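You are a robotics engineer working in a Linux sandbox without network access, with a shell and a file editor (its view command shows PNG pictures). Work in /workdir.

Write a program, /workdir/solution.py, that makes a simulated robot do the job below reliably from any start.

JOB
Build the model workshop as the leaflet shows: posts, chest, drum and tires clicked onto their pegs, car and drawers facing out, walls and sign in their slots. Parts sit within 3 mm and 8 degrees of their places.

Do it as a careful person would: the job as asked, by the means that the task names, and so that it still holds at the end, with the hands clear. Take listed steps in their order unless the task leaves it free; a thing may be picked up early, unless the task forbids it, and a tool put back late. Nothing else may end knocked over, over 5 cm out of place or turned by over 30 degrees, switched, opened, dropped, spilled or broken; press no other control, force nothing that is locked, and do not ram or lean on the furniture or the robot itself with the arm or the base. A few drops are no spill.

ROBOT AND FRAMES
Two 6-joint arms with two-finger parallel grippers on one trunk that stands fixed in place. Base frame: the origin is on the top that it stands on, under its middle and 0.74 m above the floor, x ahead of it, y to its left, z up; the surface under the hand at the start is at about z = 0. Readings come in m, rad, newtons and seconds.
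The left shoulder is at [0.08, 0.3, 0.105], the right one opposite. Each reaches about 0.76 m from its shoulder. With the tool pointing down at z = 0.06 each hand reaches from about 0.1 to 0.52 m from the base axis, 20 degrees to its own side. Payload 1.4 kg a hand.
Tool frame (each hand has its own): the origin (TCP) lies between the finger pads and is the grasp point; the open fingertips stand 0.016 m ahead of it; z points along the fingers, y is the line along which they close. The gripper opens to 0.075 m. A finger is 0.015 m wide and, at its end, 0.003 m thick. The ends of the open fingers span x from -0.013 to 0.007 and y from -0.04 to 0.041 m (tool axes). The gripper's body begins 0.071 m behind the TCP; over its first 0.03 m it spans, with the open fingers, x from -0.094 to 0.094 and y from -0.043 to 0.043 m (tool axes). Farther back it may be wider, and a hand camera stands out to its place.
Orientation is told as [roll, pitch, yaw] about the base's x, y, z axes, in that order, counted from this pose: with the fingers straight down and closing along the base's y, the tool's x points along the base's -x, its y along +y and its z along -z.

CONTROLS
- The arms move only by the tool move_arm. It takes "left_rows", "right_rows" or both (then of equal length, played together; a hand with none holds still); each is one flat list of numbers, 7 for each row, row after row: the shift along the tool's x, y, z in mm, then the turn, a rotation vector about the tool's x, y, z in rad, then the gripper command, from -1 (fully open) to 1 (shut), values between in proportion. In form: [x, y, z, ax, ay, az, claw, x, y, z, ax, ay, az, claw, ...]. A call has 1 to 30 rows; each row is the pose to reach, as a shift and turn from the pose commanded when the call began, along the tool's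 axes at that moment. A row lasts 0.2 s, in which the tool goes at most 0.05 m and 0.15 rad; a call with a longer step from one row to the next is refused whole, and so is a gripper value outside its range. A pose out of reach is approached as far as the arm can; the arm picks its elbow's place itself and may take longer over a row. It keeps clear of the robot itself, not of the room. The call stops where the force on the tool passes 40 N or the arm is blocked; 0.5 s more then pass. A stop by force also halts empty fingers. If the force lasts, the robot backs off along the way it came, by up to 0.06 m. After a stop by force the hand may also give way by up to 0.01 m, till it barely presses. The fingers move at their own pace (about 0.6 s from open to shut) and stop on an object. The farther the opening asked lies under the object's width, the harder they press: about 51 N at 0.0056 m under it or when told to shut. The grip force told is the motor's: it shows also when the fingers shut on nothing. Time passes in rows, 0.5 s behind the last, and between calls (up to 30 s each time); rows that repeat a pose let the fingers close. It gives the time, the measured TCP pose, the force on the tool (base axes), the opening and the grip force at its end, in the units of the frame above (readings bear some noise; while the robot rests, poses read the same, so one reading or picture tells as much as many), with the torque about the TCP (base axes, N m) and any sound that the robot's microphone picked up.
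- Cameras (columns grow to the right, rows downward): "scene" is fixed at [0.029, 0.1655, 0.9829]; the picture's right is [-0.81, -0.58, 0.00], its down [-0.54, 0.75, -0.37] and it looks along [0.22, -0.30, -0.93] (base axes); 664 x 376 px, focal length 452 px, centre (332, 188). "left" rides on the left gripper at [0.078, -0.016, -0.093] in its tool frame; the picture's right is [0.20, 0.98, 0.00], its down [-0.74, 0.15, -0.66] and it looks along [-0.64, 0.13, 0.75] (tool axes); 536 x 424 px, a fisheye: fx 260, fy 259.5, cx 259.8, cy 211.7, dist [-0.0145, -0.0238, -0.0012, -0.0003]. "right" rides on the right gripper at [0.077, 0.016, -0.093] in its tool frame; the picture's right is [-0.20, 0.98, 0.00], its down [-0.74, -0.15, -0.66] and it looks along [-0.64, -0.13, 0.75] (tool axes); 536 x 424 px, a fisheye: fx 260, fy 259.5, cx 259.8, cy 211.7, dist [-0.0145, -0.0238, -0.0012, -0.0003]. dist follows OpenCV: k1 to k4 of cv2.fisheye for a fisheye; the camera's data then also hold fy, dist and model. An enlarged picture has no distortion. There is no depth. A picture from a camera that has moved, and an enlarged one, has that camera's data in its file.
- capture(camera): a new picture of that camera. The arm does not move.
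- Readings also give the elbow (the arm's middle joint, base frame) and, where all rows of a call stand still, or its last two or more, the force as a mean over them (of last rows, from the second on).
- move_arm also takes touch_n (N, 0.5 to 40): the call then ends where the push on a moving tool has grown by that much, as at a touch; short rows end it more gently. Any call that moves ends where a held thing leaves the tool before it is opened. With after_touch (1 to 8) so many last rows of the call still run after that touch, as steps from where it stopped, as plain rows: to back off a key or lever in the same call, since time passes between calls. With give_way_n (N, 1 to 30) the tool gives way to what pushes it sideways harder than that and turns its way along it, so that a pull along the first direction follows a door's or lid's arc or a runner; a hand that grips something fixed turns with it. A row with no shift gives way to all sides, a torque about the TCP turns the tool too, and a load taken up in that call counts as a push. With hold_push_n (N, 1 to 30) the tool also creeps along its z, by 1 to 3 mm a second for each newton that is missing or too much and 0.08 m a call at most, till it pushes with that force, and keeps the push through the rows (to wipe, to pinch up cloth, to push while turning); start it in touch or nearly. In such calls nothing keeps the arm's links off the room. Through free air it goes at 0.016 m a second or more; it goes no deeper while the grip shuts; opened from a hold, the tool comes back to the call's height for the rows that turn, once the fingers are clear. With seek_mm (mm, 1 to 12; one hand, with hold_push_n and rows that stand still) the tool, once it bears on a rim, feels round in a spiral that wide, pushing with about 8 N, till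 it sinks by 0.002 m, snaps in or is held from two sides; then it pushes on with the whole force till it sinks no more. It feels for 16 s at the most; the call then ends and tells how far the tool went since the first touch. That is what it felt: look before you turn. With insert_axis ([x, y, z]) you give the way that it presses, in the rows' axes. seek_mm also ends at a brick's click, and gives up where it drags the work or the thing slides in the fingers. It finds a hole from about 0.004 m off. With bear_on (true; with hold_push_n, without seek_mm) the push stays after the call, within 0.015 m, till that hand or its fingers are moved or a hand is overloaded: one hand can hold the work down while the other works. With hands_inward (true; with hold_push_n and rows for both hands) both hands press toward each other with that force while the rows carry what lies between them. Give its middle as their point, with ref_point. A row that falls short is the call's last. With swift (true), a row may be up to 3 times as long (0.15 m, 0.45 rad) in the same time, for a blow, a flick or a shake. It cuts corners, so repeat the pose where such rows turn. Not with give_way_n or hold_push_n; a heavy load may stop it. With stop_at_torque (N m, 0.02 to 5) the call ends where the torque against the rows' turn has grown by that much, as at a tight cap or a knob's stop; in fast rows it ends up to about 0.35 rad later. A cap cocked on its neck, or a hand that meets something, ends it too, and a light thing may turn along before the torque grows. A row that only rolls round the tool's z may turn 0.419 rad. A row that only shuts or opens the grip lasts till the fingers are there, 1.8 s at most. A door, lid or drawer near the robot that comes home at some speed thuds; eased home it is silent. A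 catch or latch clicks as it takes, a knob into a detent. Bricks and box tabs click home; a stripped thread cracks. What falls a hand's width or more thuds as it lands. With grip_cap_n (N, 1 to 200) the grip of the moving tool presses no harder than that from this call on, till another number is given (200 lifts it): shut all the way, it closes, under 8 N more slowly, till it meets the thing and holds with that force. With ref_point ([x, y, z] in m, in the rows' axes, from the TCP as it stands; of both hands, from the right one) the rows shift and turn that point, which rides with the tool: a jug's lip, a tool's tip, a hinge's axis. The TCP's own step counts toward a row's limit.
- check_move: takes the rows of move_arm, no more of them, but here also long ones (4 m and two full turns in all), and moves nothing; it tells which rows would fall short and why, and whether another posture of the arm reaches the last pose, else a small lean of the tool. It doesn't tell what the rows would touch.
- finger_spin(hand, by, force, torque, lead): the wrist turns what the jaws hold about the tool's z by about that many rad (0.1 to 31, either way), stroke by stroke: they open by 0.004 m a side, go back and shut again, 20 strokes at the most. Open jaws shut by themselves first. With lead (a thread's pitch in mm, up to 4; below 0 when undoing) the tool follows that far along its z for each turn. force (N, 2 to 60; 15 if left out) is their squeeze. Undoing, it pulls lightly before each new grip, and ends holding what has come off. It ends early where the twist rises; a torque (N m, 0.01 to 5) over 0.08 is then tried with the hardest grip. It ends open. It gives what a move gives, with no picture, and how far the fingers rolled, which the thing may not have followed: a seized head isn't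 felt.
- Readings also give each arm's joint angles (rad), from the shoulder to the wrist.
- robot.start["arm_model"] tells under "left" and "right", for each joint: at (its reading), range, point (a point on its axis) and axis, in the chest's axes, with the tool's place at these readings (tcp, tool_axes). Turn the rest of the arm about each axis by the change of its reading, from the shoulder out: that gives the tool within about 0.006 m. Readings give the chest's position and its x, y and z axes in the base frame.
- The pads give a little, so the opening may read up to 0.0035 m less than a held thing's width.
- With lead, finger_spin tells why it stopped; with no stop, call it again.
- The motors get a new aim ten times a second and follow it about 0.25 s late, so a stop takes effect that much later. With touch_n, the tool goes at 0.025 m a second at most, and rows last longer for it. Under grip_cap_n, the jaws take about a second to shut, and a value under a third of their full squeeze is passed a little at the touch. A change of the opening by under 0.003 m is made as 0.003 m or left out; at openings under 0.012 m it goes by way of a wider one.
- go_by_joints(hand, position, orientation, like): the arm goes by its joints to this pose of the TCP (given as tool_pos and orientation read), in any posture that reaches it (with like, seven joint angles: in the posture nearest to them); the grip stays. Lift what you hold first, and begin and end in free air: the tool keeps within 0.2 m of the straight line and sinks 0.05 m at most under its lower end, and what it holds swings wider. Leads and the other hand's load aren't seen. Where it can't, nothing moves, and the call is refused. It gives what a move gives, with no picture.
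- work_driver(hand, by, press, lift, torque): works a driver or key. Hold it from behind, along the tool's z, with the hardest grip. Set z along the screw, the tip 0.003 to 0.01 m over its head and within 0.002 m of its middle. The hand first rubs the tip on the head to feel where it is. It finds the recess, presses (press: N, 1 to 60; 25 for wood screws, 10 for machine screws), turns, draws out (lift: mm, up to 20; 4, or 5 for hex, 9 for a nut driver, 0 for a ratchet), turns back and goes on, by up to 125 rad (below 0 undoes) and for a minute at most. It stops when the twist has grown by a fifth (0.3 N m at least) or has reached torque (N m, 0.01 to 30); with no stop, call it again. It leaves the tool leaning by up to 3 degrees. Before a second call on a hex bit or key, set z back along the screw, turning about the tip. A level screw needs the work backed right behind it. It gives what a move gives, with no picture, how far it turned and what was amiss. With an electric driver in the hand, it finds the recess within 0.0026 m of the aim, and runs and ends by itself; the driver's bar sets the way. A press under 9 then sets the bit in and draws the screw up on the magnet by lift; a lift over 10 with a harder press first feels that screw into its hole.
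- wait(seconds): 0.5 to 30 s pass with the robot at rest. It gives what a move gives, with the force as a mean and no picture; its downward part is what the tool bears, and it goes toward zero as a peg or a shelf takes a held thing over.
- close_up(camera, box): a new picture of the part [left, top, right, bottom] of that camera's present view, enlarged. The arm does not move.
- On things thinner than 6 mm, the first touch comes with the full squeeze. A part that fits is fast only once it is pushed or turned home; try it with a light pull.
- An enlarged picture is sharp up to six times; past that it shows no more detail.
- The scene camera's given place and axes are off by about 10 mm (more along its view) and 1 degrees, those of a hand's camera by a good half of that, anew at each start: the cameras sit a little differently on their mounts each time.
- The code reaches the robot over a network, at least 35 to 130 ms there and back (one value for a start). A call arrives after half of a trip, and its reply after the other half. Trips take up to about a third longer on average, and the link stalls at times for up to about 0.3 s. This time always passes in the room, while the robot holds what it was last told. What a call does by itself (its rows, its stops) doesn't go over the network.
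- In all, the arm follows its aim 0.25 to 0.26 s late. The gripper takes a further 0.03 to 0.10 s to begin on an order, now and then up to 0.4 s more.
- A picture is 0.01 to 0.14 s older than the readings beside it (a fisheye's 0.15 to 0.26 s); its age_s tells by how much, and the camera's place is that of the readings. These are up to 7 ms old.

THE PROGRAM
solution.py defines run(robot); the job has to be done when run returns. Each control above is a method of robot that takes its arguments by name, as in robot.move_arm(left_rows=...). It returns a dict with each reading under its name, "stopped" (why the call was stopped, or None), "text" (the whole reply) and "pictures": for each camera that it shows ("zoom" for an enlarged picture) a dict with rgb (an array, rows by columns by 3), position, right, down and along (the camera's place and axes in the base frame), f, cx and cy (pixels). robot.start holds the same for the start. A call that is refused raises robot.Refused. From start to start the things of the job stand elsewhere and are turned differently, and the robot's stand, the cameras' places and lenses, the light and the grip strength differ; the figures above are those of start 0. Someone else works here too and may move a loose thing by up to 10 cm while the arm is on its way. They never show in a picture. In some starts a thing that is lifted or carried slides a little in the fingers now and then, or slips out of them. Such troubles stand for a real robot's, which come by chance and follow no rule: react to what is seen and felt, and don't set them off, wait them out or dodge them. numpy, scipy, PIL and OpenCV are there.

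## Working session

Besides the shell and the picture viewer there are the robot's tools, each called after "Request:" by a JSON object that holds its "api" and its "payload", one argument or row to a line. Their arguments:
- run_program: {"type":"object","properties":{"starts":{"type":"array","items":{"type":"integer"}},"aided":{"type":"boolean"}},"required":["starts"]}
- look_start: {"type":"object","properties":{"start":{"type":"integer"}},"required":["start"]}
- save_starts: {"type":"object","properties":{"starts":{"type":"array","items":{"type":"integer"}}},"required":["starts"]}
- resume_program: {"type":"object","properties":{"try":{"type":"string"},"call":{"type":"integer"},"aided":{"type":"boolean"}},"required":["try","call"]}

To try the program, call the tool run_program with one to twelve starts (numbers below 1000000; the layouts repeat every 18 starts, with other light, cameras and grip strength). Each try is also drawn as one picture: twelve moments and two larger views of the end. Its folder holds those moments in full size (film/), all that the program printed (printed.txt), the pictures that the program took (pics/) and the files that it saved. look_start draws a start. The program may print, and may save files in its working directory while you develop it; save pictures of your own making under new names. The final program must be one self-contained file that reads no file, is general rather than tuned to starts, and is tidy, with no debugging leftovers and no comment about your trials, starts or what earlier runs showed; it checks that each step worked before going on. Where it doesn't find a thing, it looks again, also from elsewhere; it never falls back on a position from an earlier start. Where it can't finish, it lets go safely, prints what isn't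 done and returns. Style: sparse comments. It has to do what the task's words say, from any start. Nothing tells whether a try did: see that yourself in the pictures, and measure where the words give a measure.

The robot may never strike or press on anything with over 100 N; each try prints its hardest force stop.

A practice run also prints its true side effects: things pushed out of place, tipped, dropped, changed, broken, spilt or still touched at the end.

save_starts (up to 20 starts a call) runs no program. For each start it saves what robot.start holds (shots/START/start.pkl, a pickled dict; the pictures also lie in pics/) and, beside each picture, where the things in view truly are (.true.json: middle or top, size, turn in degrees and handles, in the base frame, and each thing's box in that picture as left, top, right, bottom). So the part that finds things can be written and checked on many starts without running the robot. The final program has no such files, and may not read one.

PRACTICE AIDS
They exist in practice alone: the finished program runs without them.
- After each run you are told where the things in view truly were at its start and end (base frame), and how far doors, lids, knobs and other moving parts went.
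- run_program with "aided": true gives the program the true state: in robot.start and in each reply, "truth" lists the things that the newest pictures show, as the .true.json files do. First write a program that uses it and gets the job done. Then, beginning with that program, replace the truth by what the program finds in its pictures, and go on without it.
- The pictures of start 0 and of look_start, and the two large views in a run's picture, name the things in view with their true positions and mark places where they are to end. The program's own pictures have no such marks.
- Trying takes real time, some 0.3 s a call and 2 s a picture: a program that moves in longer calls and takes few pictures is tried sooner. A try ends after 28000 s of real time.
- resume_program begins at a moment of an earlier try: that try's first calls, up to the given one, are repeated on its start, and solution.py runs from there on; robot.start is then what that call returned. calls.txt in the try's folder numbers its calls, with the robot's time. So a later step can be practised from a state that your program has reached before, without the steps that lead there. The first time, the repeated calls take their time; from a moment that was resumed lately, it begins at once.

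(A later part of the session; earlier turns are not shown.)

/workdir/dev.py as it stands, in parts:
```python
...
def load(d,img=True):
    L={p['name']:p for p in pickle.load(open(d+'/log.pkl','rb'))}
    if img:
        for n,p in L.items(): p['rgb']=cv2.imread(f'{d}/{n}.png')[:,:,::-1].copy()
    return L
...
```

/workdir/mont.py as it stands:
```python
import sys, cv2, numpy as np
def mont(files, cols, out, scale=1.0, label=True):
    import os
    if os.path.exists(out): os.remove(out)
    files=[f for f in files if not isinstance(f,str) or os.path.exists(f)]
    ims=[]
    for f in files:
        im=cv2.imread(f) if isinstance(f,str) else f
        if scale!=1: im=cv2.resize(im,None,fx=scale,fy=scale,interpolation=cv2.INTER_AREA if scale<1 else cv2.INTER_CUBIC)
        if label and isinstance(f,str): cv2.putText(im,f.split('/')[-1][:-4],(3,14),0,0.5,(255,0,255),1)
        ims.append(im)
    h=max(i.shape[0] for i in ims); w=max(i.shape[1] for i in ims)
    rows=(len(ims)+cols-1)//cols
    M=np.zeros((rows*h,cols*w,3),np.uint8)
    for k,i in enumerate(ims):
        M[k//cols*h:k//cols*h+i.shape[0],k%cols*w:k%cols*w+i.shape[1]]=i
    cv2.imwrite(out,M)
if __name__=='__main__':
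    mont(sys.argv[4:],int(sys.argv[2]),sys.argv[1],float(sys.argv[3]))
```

```bash
cd /workdir && cut -c1-210 runs/014_start0/log.txt | grep -v "^\[.*\] \(slab\|gauge\|off\|opened\|shut\|relook\)" | head -120
```

```text
[38 81s] misfit 54 []
[54 109s] deck [0.322, -0.242, 0.009] -111.0 0 (array([ 0.321, -0.243,  0.009]), array([-0.005,  0.006,  1.   ]), array([0.007, 0.003, 1.   ]))
[56 114s] coupe [0.199, -0.368, 0.015] -98.0 1 (array([ 0.197, -0.369,  0.017]), array([0.005, 0.018, 1.   ]), array([-0.007, -0.017,  1.   ]))
[58 122s] post [0.178, -0.081, 0.007] 13.0 98 (array([ 0.176, -0.082,  0.008]), array([-0.989,  0.022, -0.148]), array([ 0.965,  0.215, -0.148]))
[60 127s] post [0.368, -0.361, 0.009] 112.0 98 (array([ 0.366, -0.362,  0.01 ]), array([-0.992,  0.045, -0.121]), array([-0.339,  0.933, -0.121]))
[70 155s] chest [0.474, -0.095, 0.01] 129.0 90 (array([ 0.473, -0.096,  0.012]), array([-0.01 ,  1.   , -0.028]), array([ 0.778,  0.627, -0.028]))
[74 168s] drum [0.46, -0.255, 0.01] 149.0 90 (array([ 0.458, -0.256,  0.013]), array([-1.   ,  0.   , -0.019]), array([ 0.853, -0.521, -0.019]))
[76 174s] stack [0.443, -0.371, 0.013] 31.0 0 None
[79 184s] fingers [ 0.44  0.29  1.41  0.02 -0.    0.07]
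[82 194s] fingers [ 0.28  0.61  0.2  -0.01  0.05  0.26]
[82 194s] real 182.5464382171631
[82 194s] ==== post right spot 4.0 (0, 39) (0, 38) tilt 48.00000000000001
[101 236s] ==== post left seat 0.0 (1, 30) (1, 30) tilt 0.2913713652985105
[128 274s] gate [-0.34  0.38  8.82  0.13  0.15  0.06]
[129 276s] press 6 {} [-0.3   0.11 -1.31 -0.29 -0.09  0.06] [ 3.3 -1.2  7.4] ['clock: 276.3', 'chest position: [0.0001, 0.0, 0.105]', 'chest axes: [[1.0, 0.0, 0.0001], [0.0, 1.0, 0.0], [-0.0001, 0.0, 1.0]]']
[129 276s] light [-0.3   0.13  7.51  0.24 -0.14  0.12]
[130 293s] press 28 {'seek_mm': 3} [-1.19 -1.5  -0.31 -0.06 -0.19 -0.63] [ 4.5  0.6 12.1] ['clock: 293.1', 'the left tool went since the first touch: [-0.0003, -0.0004, 0.0]', 'chest position: [0.0001, 0.0, 0.1
[130 293s] sought [ 1.29 -0.87  7.18  0.43 -0.18 -0.51]
[131 296s] press 28 {} [-2.2   1.25 -4.7  -0.22  0.26  0.35] [ 3.2  6.5 26.7] ['clock: 295.7', 'chest position: [0.0001, 0.0, 0.105]', 'chest axes: [[1.0, 0.0, 0.0003], [0.0, 1.0, 0.0], [-0.0003, 0.0, 1.0]]']
[131 296s] after [ 0.33 -3.21  2.47  0.19 -0.42 -0.16] [ 3.2  6.5 26.7]
[133 296s] seen [ 0.23  0.24  8.77  0.98 -0.3   0.27]
[137 301s] seated share 0.32 n 82 [2.87 0.9  3.37 2.81 8.51 0.82]
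[137 301s] ==== post left spot 5.5 (0, 40) (0, 38) tilt 48.00000000000001
[157 340s] ==== post right seat 0.0 (0, 30) (0, 30) tilt 0.5132401112572308
[184 378s] gate [-0.23  0.46  9.04 -0.13  0.03  0.04]
[185 381s] press 6 {} [-0.5   0.19 -0.39  0.11  0.07 -0.  ] [3.9 1.6 6.9] ['clock: 380.8', 'chest position: [0.0001, 0.0, 0.105]', 'chest axes: [[1.0, 0.0, 0.0001], [0.0, 1.0, 0.0], [-0.0001, 0.0, 1.0]]']
[185 381s] light [-0.43 -0.08  8.65 -0.2   0.13  0.04]
[186 398s] press 28 {'seek_mm': 3} [ 0.95 -0.66 -0.87  0.58  0.86 -0.14] [-3.2 -2.2  8.3] ['clock: 397.7', 'the right tool went since the first touch: [0.0002, -0.0001, -0.0001]', 'chest position: [0.0001, 0.0,
[186 398s] sought [-0.05  0.57  7.85 -1.11  0.64 -0.09]
[187 400s] press 28 {} [-2.85 -0.63 -5.35  0.94  0.9   0.2 ] [ 0.5 -3.7 25.9] ['clock: 400.3', 'chest position: [0.0001, 0.0, 0.105]', 'chest axes: [[1.0, 0.0, 0.0003], [0.0, 1.0, 0.0], [-0.0003, 0.0, 1.0]]']
[187 400s] after [ 0.46 -2.6   2.58 -2.07  1.51  0.11] [ 0.5 -3.7 25.9]
[189 400s] seen [ 0.32  1.09  8.91 -1.47  2.2  -0.29]
[193 405s] seated share 0.11 n 42 [ 4.3  -2.46  3.09  1.36  2.62  0.36]
[193 405s] ==== deck right seat 0.2 (4, 28) (4, 28) tilt 11.738657978188806
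[218 436s] gate [ 0.86 -1.39 18.99 -0.19 -0.11  0.03]
[223 442s] after [-0.77  1.09  1.72  0.21  0.06  0.08] [-2.9 -3.3 -2. ]
[225 442s] seen [-0.47  1.18  1.86  0.35  0.3   0.06]
[229 446s] seated share 0.23 n 209 [-1.57 -1.09  0.99  1.54  1.24  0.43]
[229 446s] ==== car right seat 0.8 (0, 29) (0, 29) tilt 5.824909908971802
[240 468s] STOP stopped in row 11 (right hand): the held thing left the tool; the commanded pose is now th
[240 468s] TROUBLE the right arm was held up on its way
[240 468s] lost
[242 471s] truth [0.383, -0.33, 0.016] [ 0.322 -0.267  0.119]
[243 471s] ==== car right seat 0.8 (0, 29) (0, 29) tilt 5.824909908971802
[268 506s] gate [-0.18 -0.06  8.85 -0.2  -0.22 -0.19]
[270 508s] after [-0.28 -0.22  0.33 -0.03 -0.11 -0.17] [ 0.7  0.2 -2.4]
[272 508s] seen [-0.08 -0.21 -0.45  0.04  0.18  0.09]
[276 512s] seated share 0.26 n 168 [-2.85  4.68  1.45  1.67 -1.22  0.51]
[276 512s] ==== chest right spot 6.2 (3, 11) (3, 11) tilt 24.000000000000004
[295 546s] ==== chest left spot 3.6 (2, 38) (2, 37) tilt 42.0
[316 588s] ==== chest right seat 0.0 (0, 30) (0, 30) tilt 0.24939342262720254
[344 631s] gate [-1.42  0.52  9.5   0.24  0.06  0.29]
[345 634s] press 6 {} [ 0.01 -1.71 -9.79 -0.41  0.02 -0.4 ] [0.1 0.9 7.2] ['clock: 633.5', 'chest position: [0.0001, 0.0, 0.105]', 'chest axes: [[1.0, 0.0, 0.0001], [0.0, 1.0, 0.0], [-0.0001, 0.0, 1.0]]']
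[345 634s] light [ 0.4   0.61 -0.29  0.24 -0.35 -0.11]
[346 636s] press 28 {} [-1.4  -2.16 -5.33 -0.14 -0.39 -0.1 ] [ 2.9  3.4 29.1] ['clock: 636.1', 'chest position: [0.0001, 0.0, 0.105]', 'chest axes: [[1.0, 0.0, 0.0004], [0.0, 1.0, -0.0001], [-0.0004, 0.0001, 1.
[346 636s] after [ 2.67 -0.45 -5.63  0.65 -0.46 -0.21] [ 2.9  3.4 29.1]
[348 636s] seen [ 0.14  0.61  0.02  1.49  0.27 -0.86]
[352 642s] seated share 0.51 n 279 [ 0.56 -0.29  0.28  0.45 -1.79 -1.22]
[352 642s] ==== no plan tires
[352 642s] ==== drum right spot 5.8 (1, 11) (1, 11) tilt 24.000000000000004
[367 670s] ==== drum right seat 3.5 (1, 38) (1, 38) tilt 47.44913966697891
[391 709s] gate [-0.67  0.44 10.09 -0.07  0.38 -0.03]
[392 712s] press 6 {} [-0.25 -0.22 -0.65  0.36  0.35  0.07] [-2.2  0.   7.8] ['clock: 711.5', 'chest position: [0.0001, 0.0, 0.105]', 'chest axes: [[1.0, 0.0, 0.0001], [0.0, 1.0, 0.0], [-0.0001, 0.0, 1.0]]']
[392 712s] light [-0.54  0.08  9.5  -0.45  0.71  0.03]
[393 717s] STOP stopped in row 10 (right hand): it sank and bears again, or is held from two sides; the co
[393 717s] press 28 {'seek_mm': 3} [-0.31 -1.76 -2.65  5.4   0.18  0.09] [-4.1 -2.4  8.5] ['clock: 716.7', 'the right tool went since the first touch: [0.0004, -0.0036, -0.0038]', 'chest position: [0.0001, 0.0,
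[393 717s] sought [-0.44 -0.29  7.79 -1.02  6.08  0.16]
[394 718s] STOP stopped in row 4 (right hand): the force on the tool passed its limit at 42 N (the reading
[394 718s] press 28 {} [ 0.01 -0.89  2.62  1.52  0.26 -0.03] [-0.9 -4.3  8. ] ['clock: 718.5', 'chest position: [0.0001, 0.0, 0.105]', 'chest axes: [[1.0, 0.0, 0.0001], [0.0, 1.0, -0.0001], [-0.0001, 0.0001, 1.
[394 718s] after [ 0.   -0.33 10.7  -1.39  7.58  0.13] [-0.9 -4.3  8. ]
[396 718s] seen [ 0.92 -0.04 11.66 -1.46  8.15 -0.15]
[400 722s] seated share 0.74 n 173 [ 0.16  1.49 -2.01  1.51  0.77 -0.52]
[400 722s] ==== long wall left seat 1.1 (0, 25) (0, 25) tilt 29.975429773393348
[425 757s] gate [-0.25 -0.15 11.19  0.06 -0.04 -0.21]
[426 760s] press 6 {} [  0.01  -0.87 -13.73  -0.41  -0.01   0.09] [ 2.9 -2.5  8.3] ['clock: 759.5', 'chest position: [0.0001, 0.0, 0.105]', 'chest axes: [[1.0, 0.0, 0.0001], [0.0, 1.0, 0.0], [-0.0001, 0.0, 1.0]
[426 760s] light [ 1.06  0.01 -2.54  0.1  -0.44 -0.12]
[427 762s] press 10 {} [ 0.    0.2  -1.01 -0.25 -0.17  0.18] [ 2.1 -1.1 10.3] ['clock: 762.1', 'chest position: [0.0001, 0.0, 0.105]', 'chest axes: [[1.0, 0.0, 0.0001], [0.0, 1.0, 0.0], [-0.0001, 0.0, 1.0]]', '
[427 762s] after [ 1.14  0.24 -3.55  0.3  -0.68  0.06] [ 2.1 -1.1 10.3]
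[429 762s] seen [ 1.76 -0.15 -0.89  0.58 -0.14 -0.12]
[433 767s] seated share 0.72 n 189 [-0.68 -1.27 -1.84  0.79  0.37 -0.21]
[433 767s] ==== side wall left seat 0.0 (1, 29) (1, 29) tilt 5.935559591838645
[458 800s] gate [-2.31  0.15 11.76  0.03  0.52  0.29]
[459 803s] press 6 {} [-1.3   0.53 -2.79  0.08  0.22 -0.11] [0.9 6.4 4.5] ['clock: 802.6', 'chest position: [0.0001, 0.0, 0.105]', 'chest axes: [[1.0, 0.0, 0.0001], [0.0, 1.0, 0.0], [-0.0001, 0.0, 1.0]]', 'stop
[459 803s] light [-2.82 -1.47  8.97 -0.2   0.58  0.18]
[460 820s] press 10 {'seek_mm': 3} [-0.51  0.13 -2.11 -0.26 -0.81 -1.23] [-2.1 11.5  5.9] ['clock: 819.6', 'the left tool went since the first touch: [-0.0002, 0.0006, -0.0014]', 'chest position: [0.0001, 0.0, 
[460 820s] sought [-2.68 -0.92  6.84  0.64  0.39 -1.05]
[461 822s] press 10 {} [-0.29 -0.3  -0.31 -0.01 -0.06  0.23] [ 4.8  7.8 14.3] ['clock: 822.3', 'chest position: [0.0001, 0.0, 0.105]', 'chest axes: [[1.0, 0.0, 0.0002], [0.0, 1.0, 0.0], [-0.0002, 0.0, 1.0]]', '
[461 822s] after [-2.36 -1.11  6.53  0.7   0.39 -0.82] [ 4.8  7.8 14.3]
[463 822s] seen [-4.53 -2.66  8.48 -0.97  0.6  -0.16]
[467 827s] seated share 0.24 n 53 [-0.91 -0.22 -0.33  2.42 -0.6  -2.13]
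[467 827s] ==== side wall left seat 2.0 (3, 24) (3, 24) tilt 35.70376422071726
[492 858s] gate [ 1.16  1.01 15.14  0.14 -0.17 -0.06]
[493 860s] press 6 {} [ -0.68   1.52 -10.76   0.41  -0.55  -0.18] [-2.9 -2.9  9.4] ['clock: 860.1', 'chest position: [0.0001, 0.0, 0.105]', 'chest axes: [[1.0, 0.0, 0.0001], [0.0, 1.0, 0.0], [-0.0001, 0.0, 1.0]
[493 860s] light [-0.84  0.96  4.56  0.66  0.29 -0.24]
[494 877s] press 10 {'seek_mm': 3} [-2.27 -2.78 -3.94  1.14 -1.35  0.2 ] [-4.1  3.7  7.9] ['clock: 876.9', 'the left tool went since the first touch: [-0.002, -0.0024, -0.0032]', 'chest position: [0.0001, 0.0, 
[494 877s] sought [ 0.44  0.52  1.09  1.92  1.52 -0.04]
[495 880s] press 10 {} [-0.    0.11 -0.3  -0.14 -0.04 -0.05] [-6.   6.8  6.8] ['clock: 879.6', 'chest position: [0.0001, 0.0, 0.105]', 'chest axes: [[1.0, 0.0, 0.0001], [0.0, 1.0, 0.0], [-0.0001, 0.0, 1.0]]', '
[495 880s] after [ 0.53  0.58  0.8   1.97  1.39 -0.09] [-6.   6.8  6.8]
[497 880s] TROUBLE the slab is not where it was
[500 885s] ==== side wall left seat 1.8 (3, 24) (3, 24) tilt 35.63799707726193
[515 902s] gate [ 0.01 -0.36 12.49 -0.11  0.03  0.05]
[516 904s] press 6 {} [ 0.91  0.97 -5.98 -0.05 -0.57  0.16] [-0.1 -2.4  8.7] ['clock: 904.4', 'chest position: [0.0001, 0.0, 0.105]', 'chest axes: [[1.0, 0.0, 0.0001], [0.0, 1.0, 0.0], [-0.0001, 0.0, 1.0]]', 's
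[516 904s] light [-1.11  1.26  6.73  0.47  0.02  0.21]
[517 916s] STOP stopped in row 10 (left hand): it sank and bears again, or is held from two sides; the com
[517 916s] press 10 {'seek_mm': 3} [-3.46 -3.41 -9.82 -0.43 -5.29  0.41] [ 1.  -0.5  1.2] ['clock: 915.8', 'the left tool went since the first touch: [-0.0014, -0.0018, -0.0111]', 'chest position: [0.0001, 0.0,
[517 916s] sought [ 2.37  4.89 -0.93  5.78 -0.02  0.58]
[518 918s] press 10 {} [ 1.79  1.12 -1.77 -0.06 -0.8   0.1 ] [-1.7  1.6  7.8] ['clock: 918.5', 'chest position: [0.0001, 0.0, 0.105]', 'chest axes: [[1.0, 0.0, 0.0001], [0.0, 1.0, 0.0], [-0.0001, 0.0, 1.0]]', '
[518 918s] after [ 1.06  7.61 -2.3   6.59 -0.02  0.68] [-1.7  1.6  7.8]
[520 918s] TROUBLE the slab is not where it was
[523 925s] ==== side wall left seat 1.4 (3, 24) (3, 24) tilt 35.61318893883636
[538 942s] gate [-0.7   1.69 14.4   0.35 -0.34  0.15]
[539 944s] press 6 {} [  0.12   0.21 -10.07   0.14  -0.94   0.18] [-2.3 -2.7  7.1] ['clock: 944.3', 'chest position: [0.0001, 0.0, 0.105]', 'chest axes: [[1.0, 0.0, 0.0001], [0.0, 1.0, 0.0], [-0.0001, 0.0, 1.0]
[539 944s] light [-1.3   3.01  4.69  1.28 -0.14  0.33]
[540 961s] press 10 {'seek_mm': 3} [-3.39 -1.56 -4.74 -0.26 -3.11  0.41] [-0.8 -2.2 12.2] ['clock: 961.2', 'the left tool went since the first touch: [-0.0018, -0.0006, -0.0029]', 'chest position: [0.0001, 0.0,
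[540 961s] sought [ 0.35  3.65  1.26  4.4  -0.17  0.72]
[541 964s] press 10 {} [ 0.2   0.41 -0.51 -0.28 -0.21 -0.13] [-2.8 -1.5 13.2] ['clock: 963.8', 'chest position: [0.0001, 0.0, 0.105]', 'chest axes: [[1.0, 0.0, 0.0001], [0.0, 1.0, -0.0001], [-0.0001, 0.0001, 1.
[541 964s] after [ 0.31  4.1   0.86  4.63 -0.44  0.59] [-2.8 -1.5 13.2]
[543 964s] TROUBLE the slab is not where it was
[546 969s] ==== side wall left seat 1.5 (3, 24) (3, 24) tilt 35.72716337004504
[561 984s] gate [ 0.15 -0.59 11.29 -0.04 -0.04  0.02]
```

View /workdir/runs/014_start0/film.png

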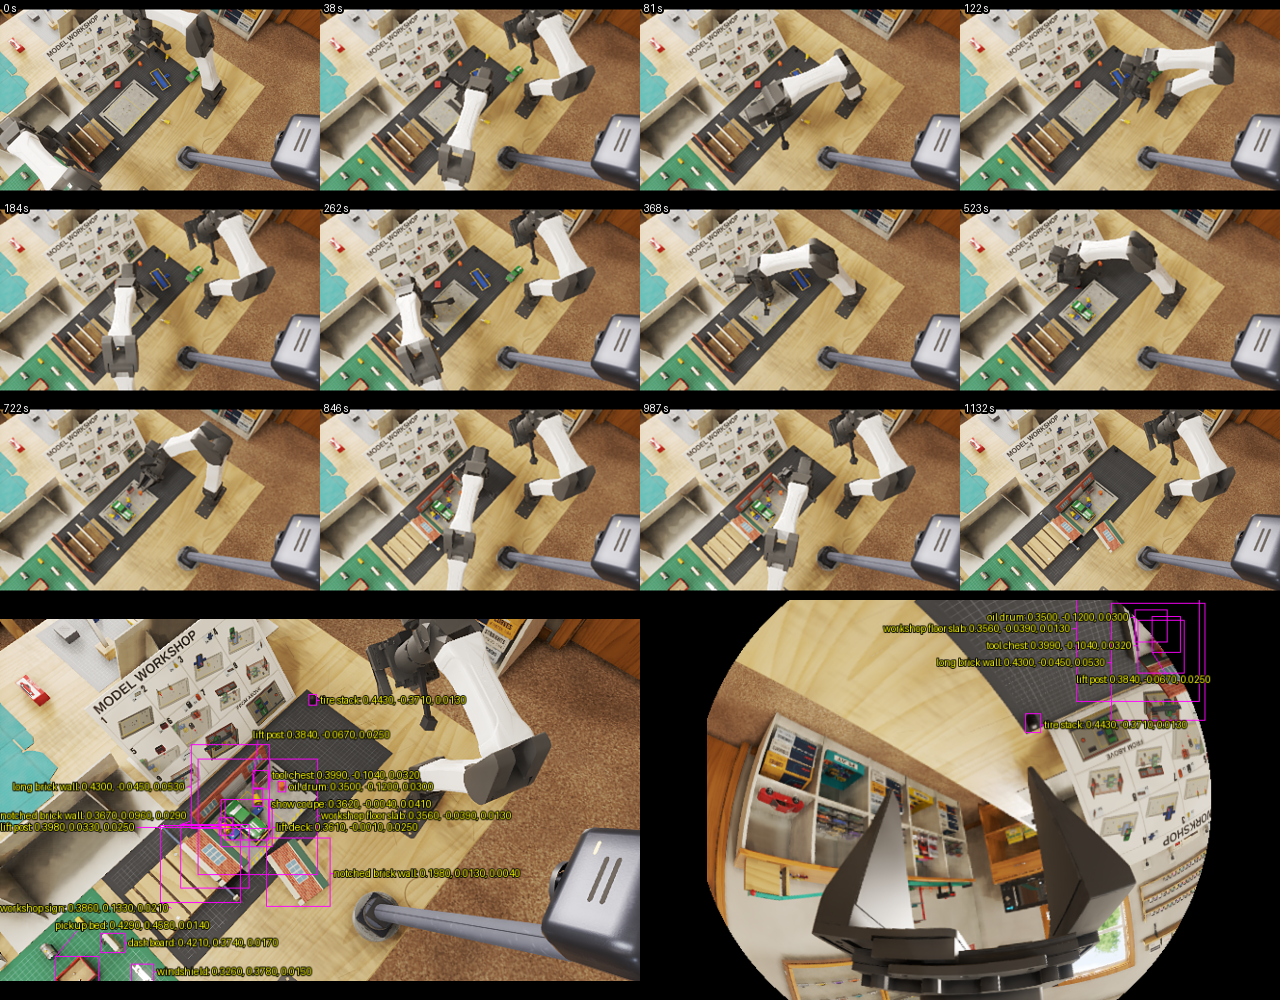

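```bash
cd /workdir && export OMP_NUM_THREADS=1 && python3 - <<'E'
import pickle,glob,numpy as np
for d in sorted(glob.glob('runs/014*')):
    R=pickle.load(open(d+'/rec.pkl','rb'));o=[]
    for n,(name,k,r) in enumerate(R):
        if r.get('heard'): o.append((n,r['heard'],k.get('hold_push_n'),k.get('seek_mm')))
    print(d[5:],o)
print(R[5][2]['text'][:900]); print(R[5][2].keys())
E
grep -h -B3 "shut" runs/014*/log.txt | grep "shut\|====" | awk '/====/{k=$4} /shut/{a[k]=a[k]" "$4} END{for(k in a)print k,a[k]}'; cat dev.py
```

```text
014_start0 [(240, 'thud', None, None), (346, 'snap', 28, None)]
014_start1 [(138, 'snap', 28, 3), (354, 'snap', 28, None)]
014_start10 [(296, 'snap', 28, None), (330, 'snap', 28, 3)]
014_start14 [(219, 'snap', 28, 3), (356, 'snap', 28, None)]
014_start5 [(143, 'snap', 28, None), (317, 'snap', 28, None), (467, 'snap', 28, None)]
014_start7 [(131, 'snap', 28, None), (184, 'snap', 6, None), (331, 'snap', 28, None), (581, 'thud', None, None)]
clock: 8.4
left_tool_pos: [0.3378, 0.2196, 0.1957]
left_orientation: [-0.003, -0.243, -0.011]
left_contact_force: [2.3, -0.3, 1.5]
left_torque: [0.02, 0.03, 0.01]
left_width: 0.0749
left_gripper_force: 0.0
left_joint angles: [0.278, 0.047, 0.0, 1.478, 1.381, 1.63, 0.26]
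left_elbow: [0.0912, 0.2911, 0.3689]
right_tool_pos: [0.2199, -0.3859, 0.2121]
right_orientation: [0.0, -0.435, -0.49]
right_contact_force: [0.8, 0.0, 2.0]
right_torque: [0.03, 0.04, 0.06]
right_width: 0.0749
right_gripper_force: 0.0
right_joint angles: [-0.494, -0.497, 0.0, 1.85, 1.354, 1.569, -0.003]
right_elbow: [-0.033, -0.25, 0.3371]
right joints allow a turn about the tool's z of: [2.269, -2.269]
chest position: [0.0002, -0.0001, 0.105]
chest axes: [[1.0, 0.0, 0.0], [0.0, 1.0, 0.0], [0.0, 0.0, 1.0]]
dict_keys(['stopped', 'text', 'clock', 'left_tool_pos', 'left_orientation', 'left_contact_force', 'left_torque', 'left_width', 'left_gripper_force', 'left_joint angles', 'left_elbow', 'right_tool_pos', 'right_orientation', 'right_contact_force', 'right_torque', 'right_width', 'right_gripper_force', 'right_joint angles', 'right_elbow', "right joints allow a turn about the tool's z of", 'chest position', 'chest axes', 'truth', 'pictures'])
side  4.2 4.2 4.4 4.4 4.3 4.3 4.3 4.3 4.4 4.4 4.2 4.2 4.2 4.2 4.2 4.2
drum  14.7 14.7 14.5 14.5 14.9 14.8 14.8 14.4 14.3 14.7 14.3 14.3
chest  33.2 33.2 15.1 33.0 33.0 15.2 33.0 15.2 33.1 15.1 33.2 15.0 33.3 15.0
car  39.3 39.3 39.2 39.3 39.2 39.4 39.5 39.2
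tires  11.2 11.2 11.2 11.2 11.0 11.2 11.2 11.5 11.5 11.2 11.2 11.2 11.0 11.2 11.0 11.2 11.4 11.4 10.9 11.2 10.9 11.2 11.2 10.9
long  4.2 4.4 4.3 4.3 4.2 4.2
deck  49.1 49.3 49.2 49.0 49.3 49.3
post  12.8 12.4 12.8 12.4 12.5 12.5 12.5 15.6 12.5 13.2 12.9 12.9 12.6 15.8 12.6 16.2 15.8 12.6 12.3 12.3 12.5 12.3 12.3 12.3 12.6 12.3
sign  4.0 4.0 4.0 4.0 3.8
import glob,pickle,time,sys
_src=''.join(open(f).read() for f in sorted(glob.glob('/workdir/src/[a-y]_*.py')))
open('/tmp/src.py','w').write(_src);exec(compile(_src,'/tmp/src.py','exec'))
np.set_printoptions(precision=3,suppress=True,linewidth=170,legacy='1.25')
from mont import mont
def load(d,img=True):
    L={p['name']:p for p in pickle.load(open(d+'/log.pkl','rb'))}
    if img:
        for n,p in L.items(): p['rgb']=cv2.imread(f'{d}/{n}.png')[:,:,::-1].copy()
    return L
def campose(p):
    U,_,V=np.linalg.svd(np.array([p['right'],p['down'],p['along']]).T);return pose(U@V,p['position'])
def overlay(v,f,txt=None,sc=1):
    im=(np.clip(v.rgb,0,1)[:,:,::-1]*255).astype(np.uint8).copy()
    if sc!=1: im=cv2.resize(im,None,fx=sc,fy=sc,interpolation=cv2.INTER_CUBIC)
    for ff in (f if isinstance(f,list) else [f]):
      for c in ff.contours:
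        if c.view is v:
            for u,b in zip(v.project(apply(ff.T,c.local)),c.backed):
                cv2.circle(im,(int(u[0]*sc),int(u[1]*sc)),1,(0,255,0) if b>0.5 else (255,0,255),-1)
    if txt: cv2.putText(im,txt,(3,20),0,0.7,(255,255,0),2)
    return im
def dd(d): return np.r_[d[:3]*1000,d[3:]/DEG].round(2)
FINGERBOX=Shape([Solid([(x,s*y,z) for x,y,z in [(8,37,17),(-14,37,17),(8,42,17),(-14,42,17),(8,37,-75),(8,62,-75),(-95,37,-75),(-95,62,-75)]]) for s in(-1,1)]+[box((-95,10),65,(-160,-68))])
def toolpose(st,h):
    r=st[h+'_orientation'];return pose(rot(EZ*r[2])@rot(EY*r[1])@rot(EX*r[0])@np.diag([-1.,1,-1]),st[h+'_tool_pos'])
```

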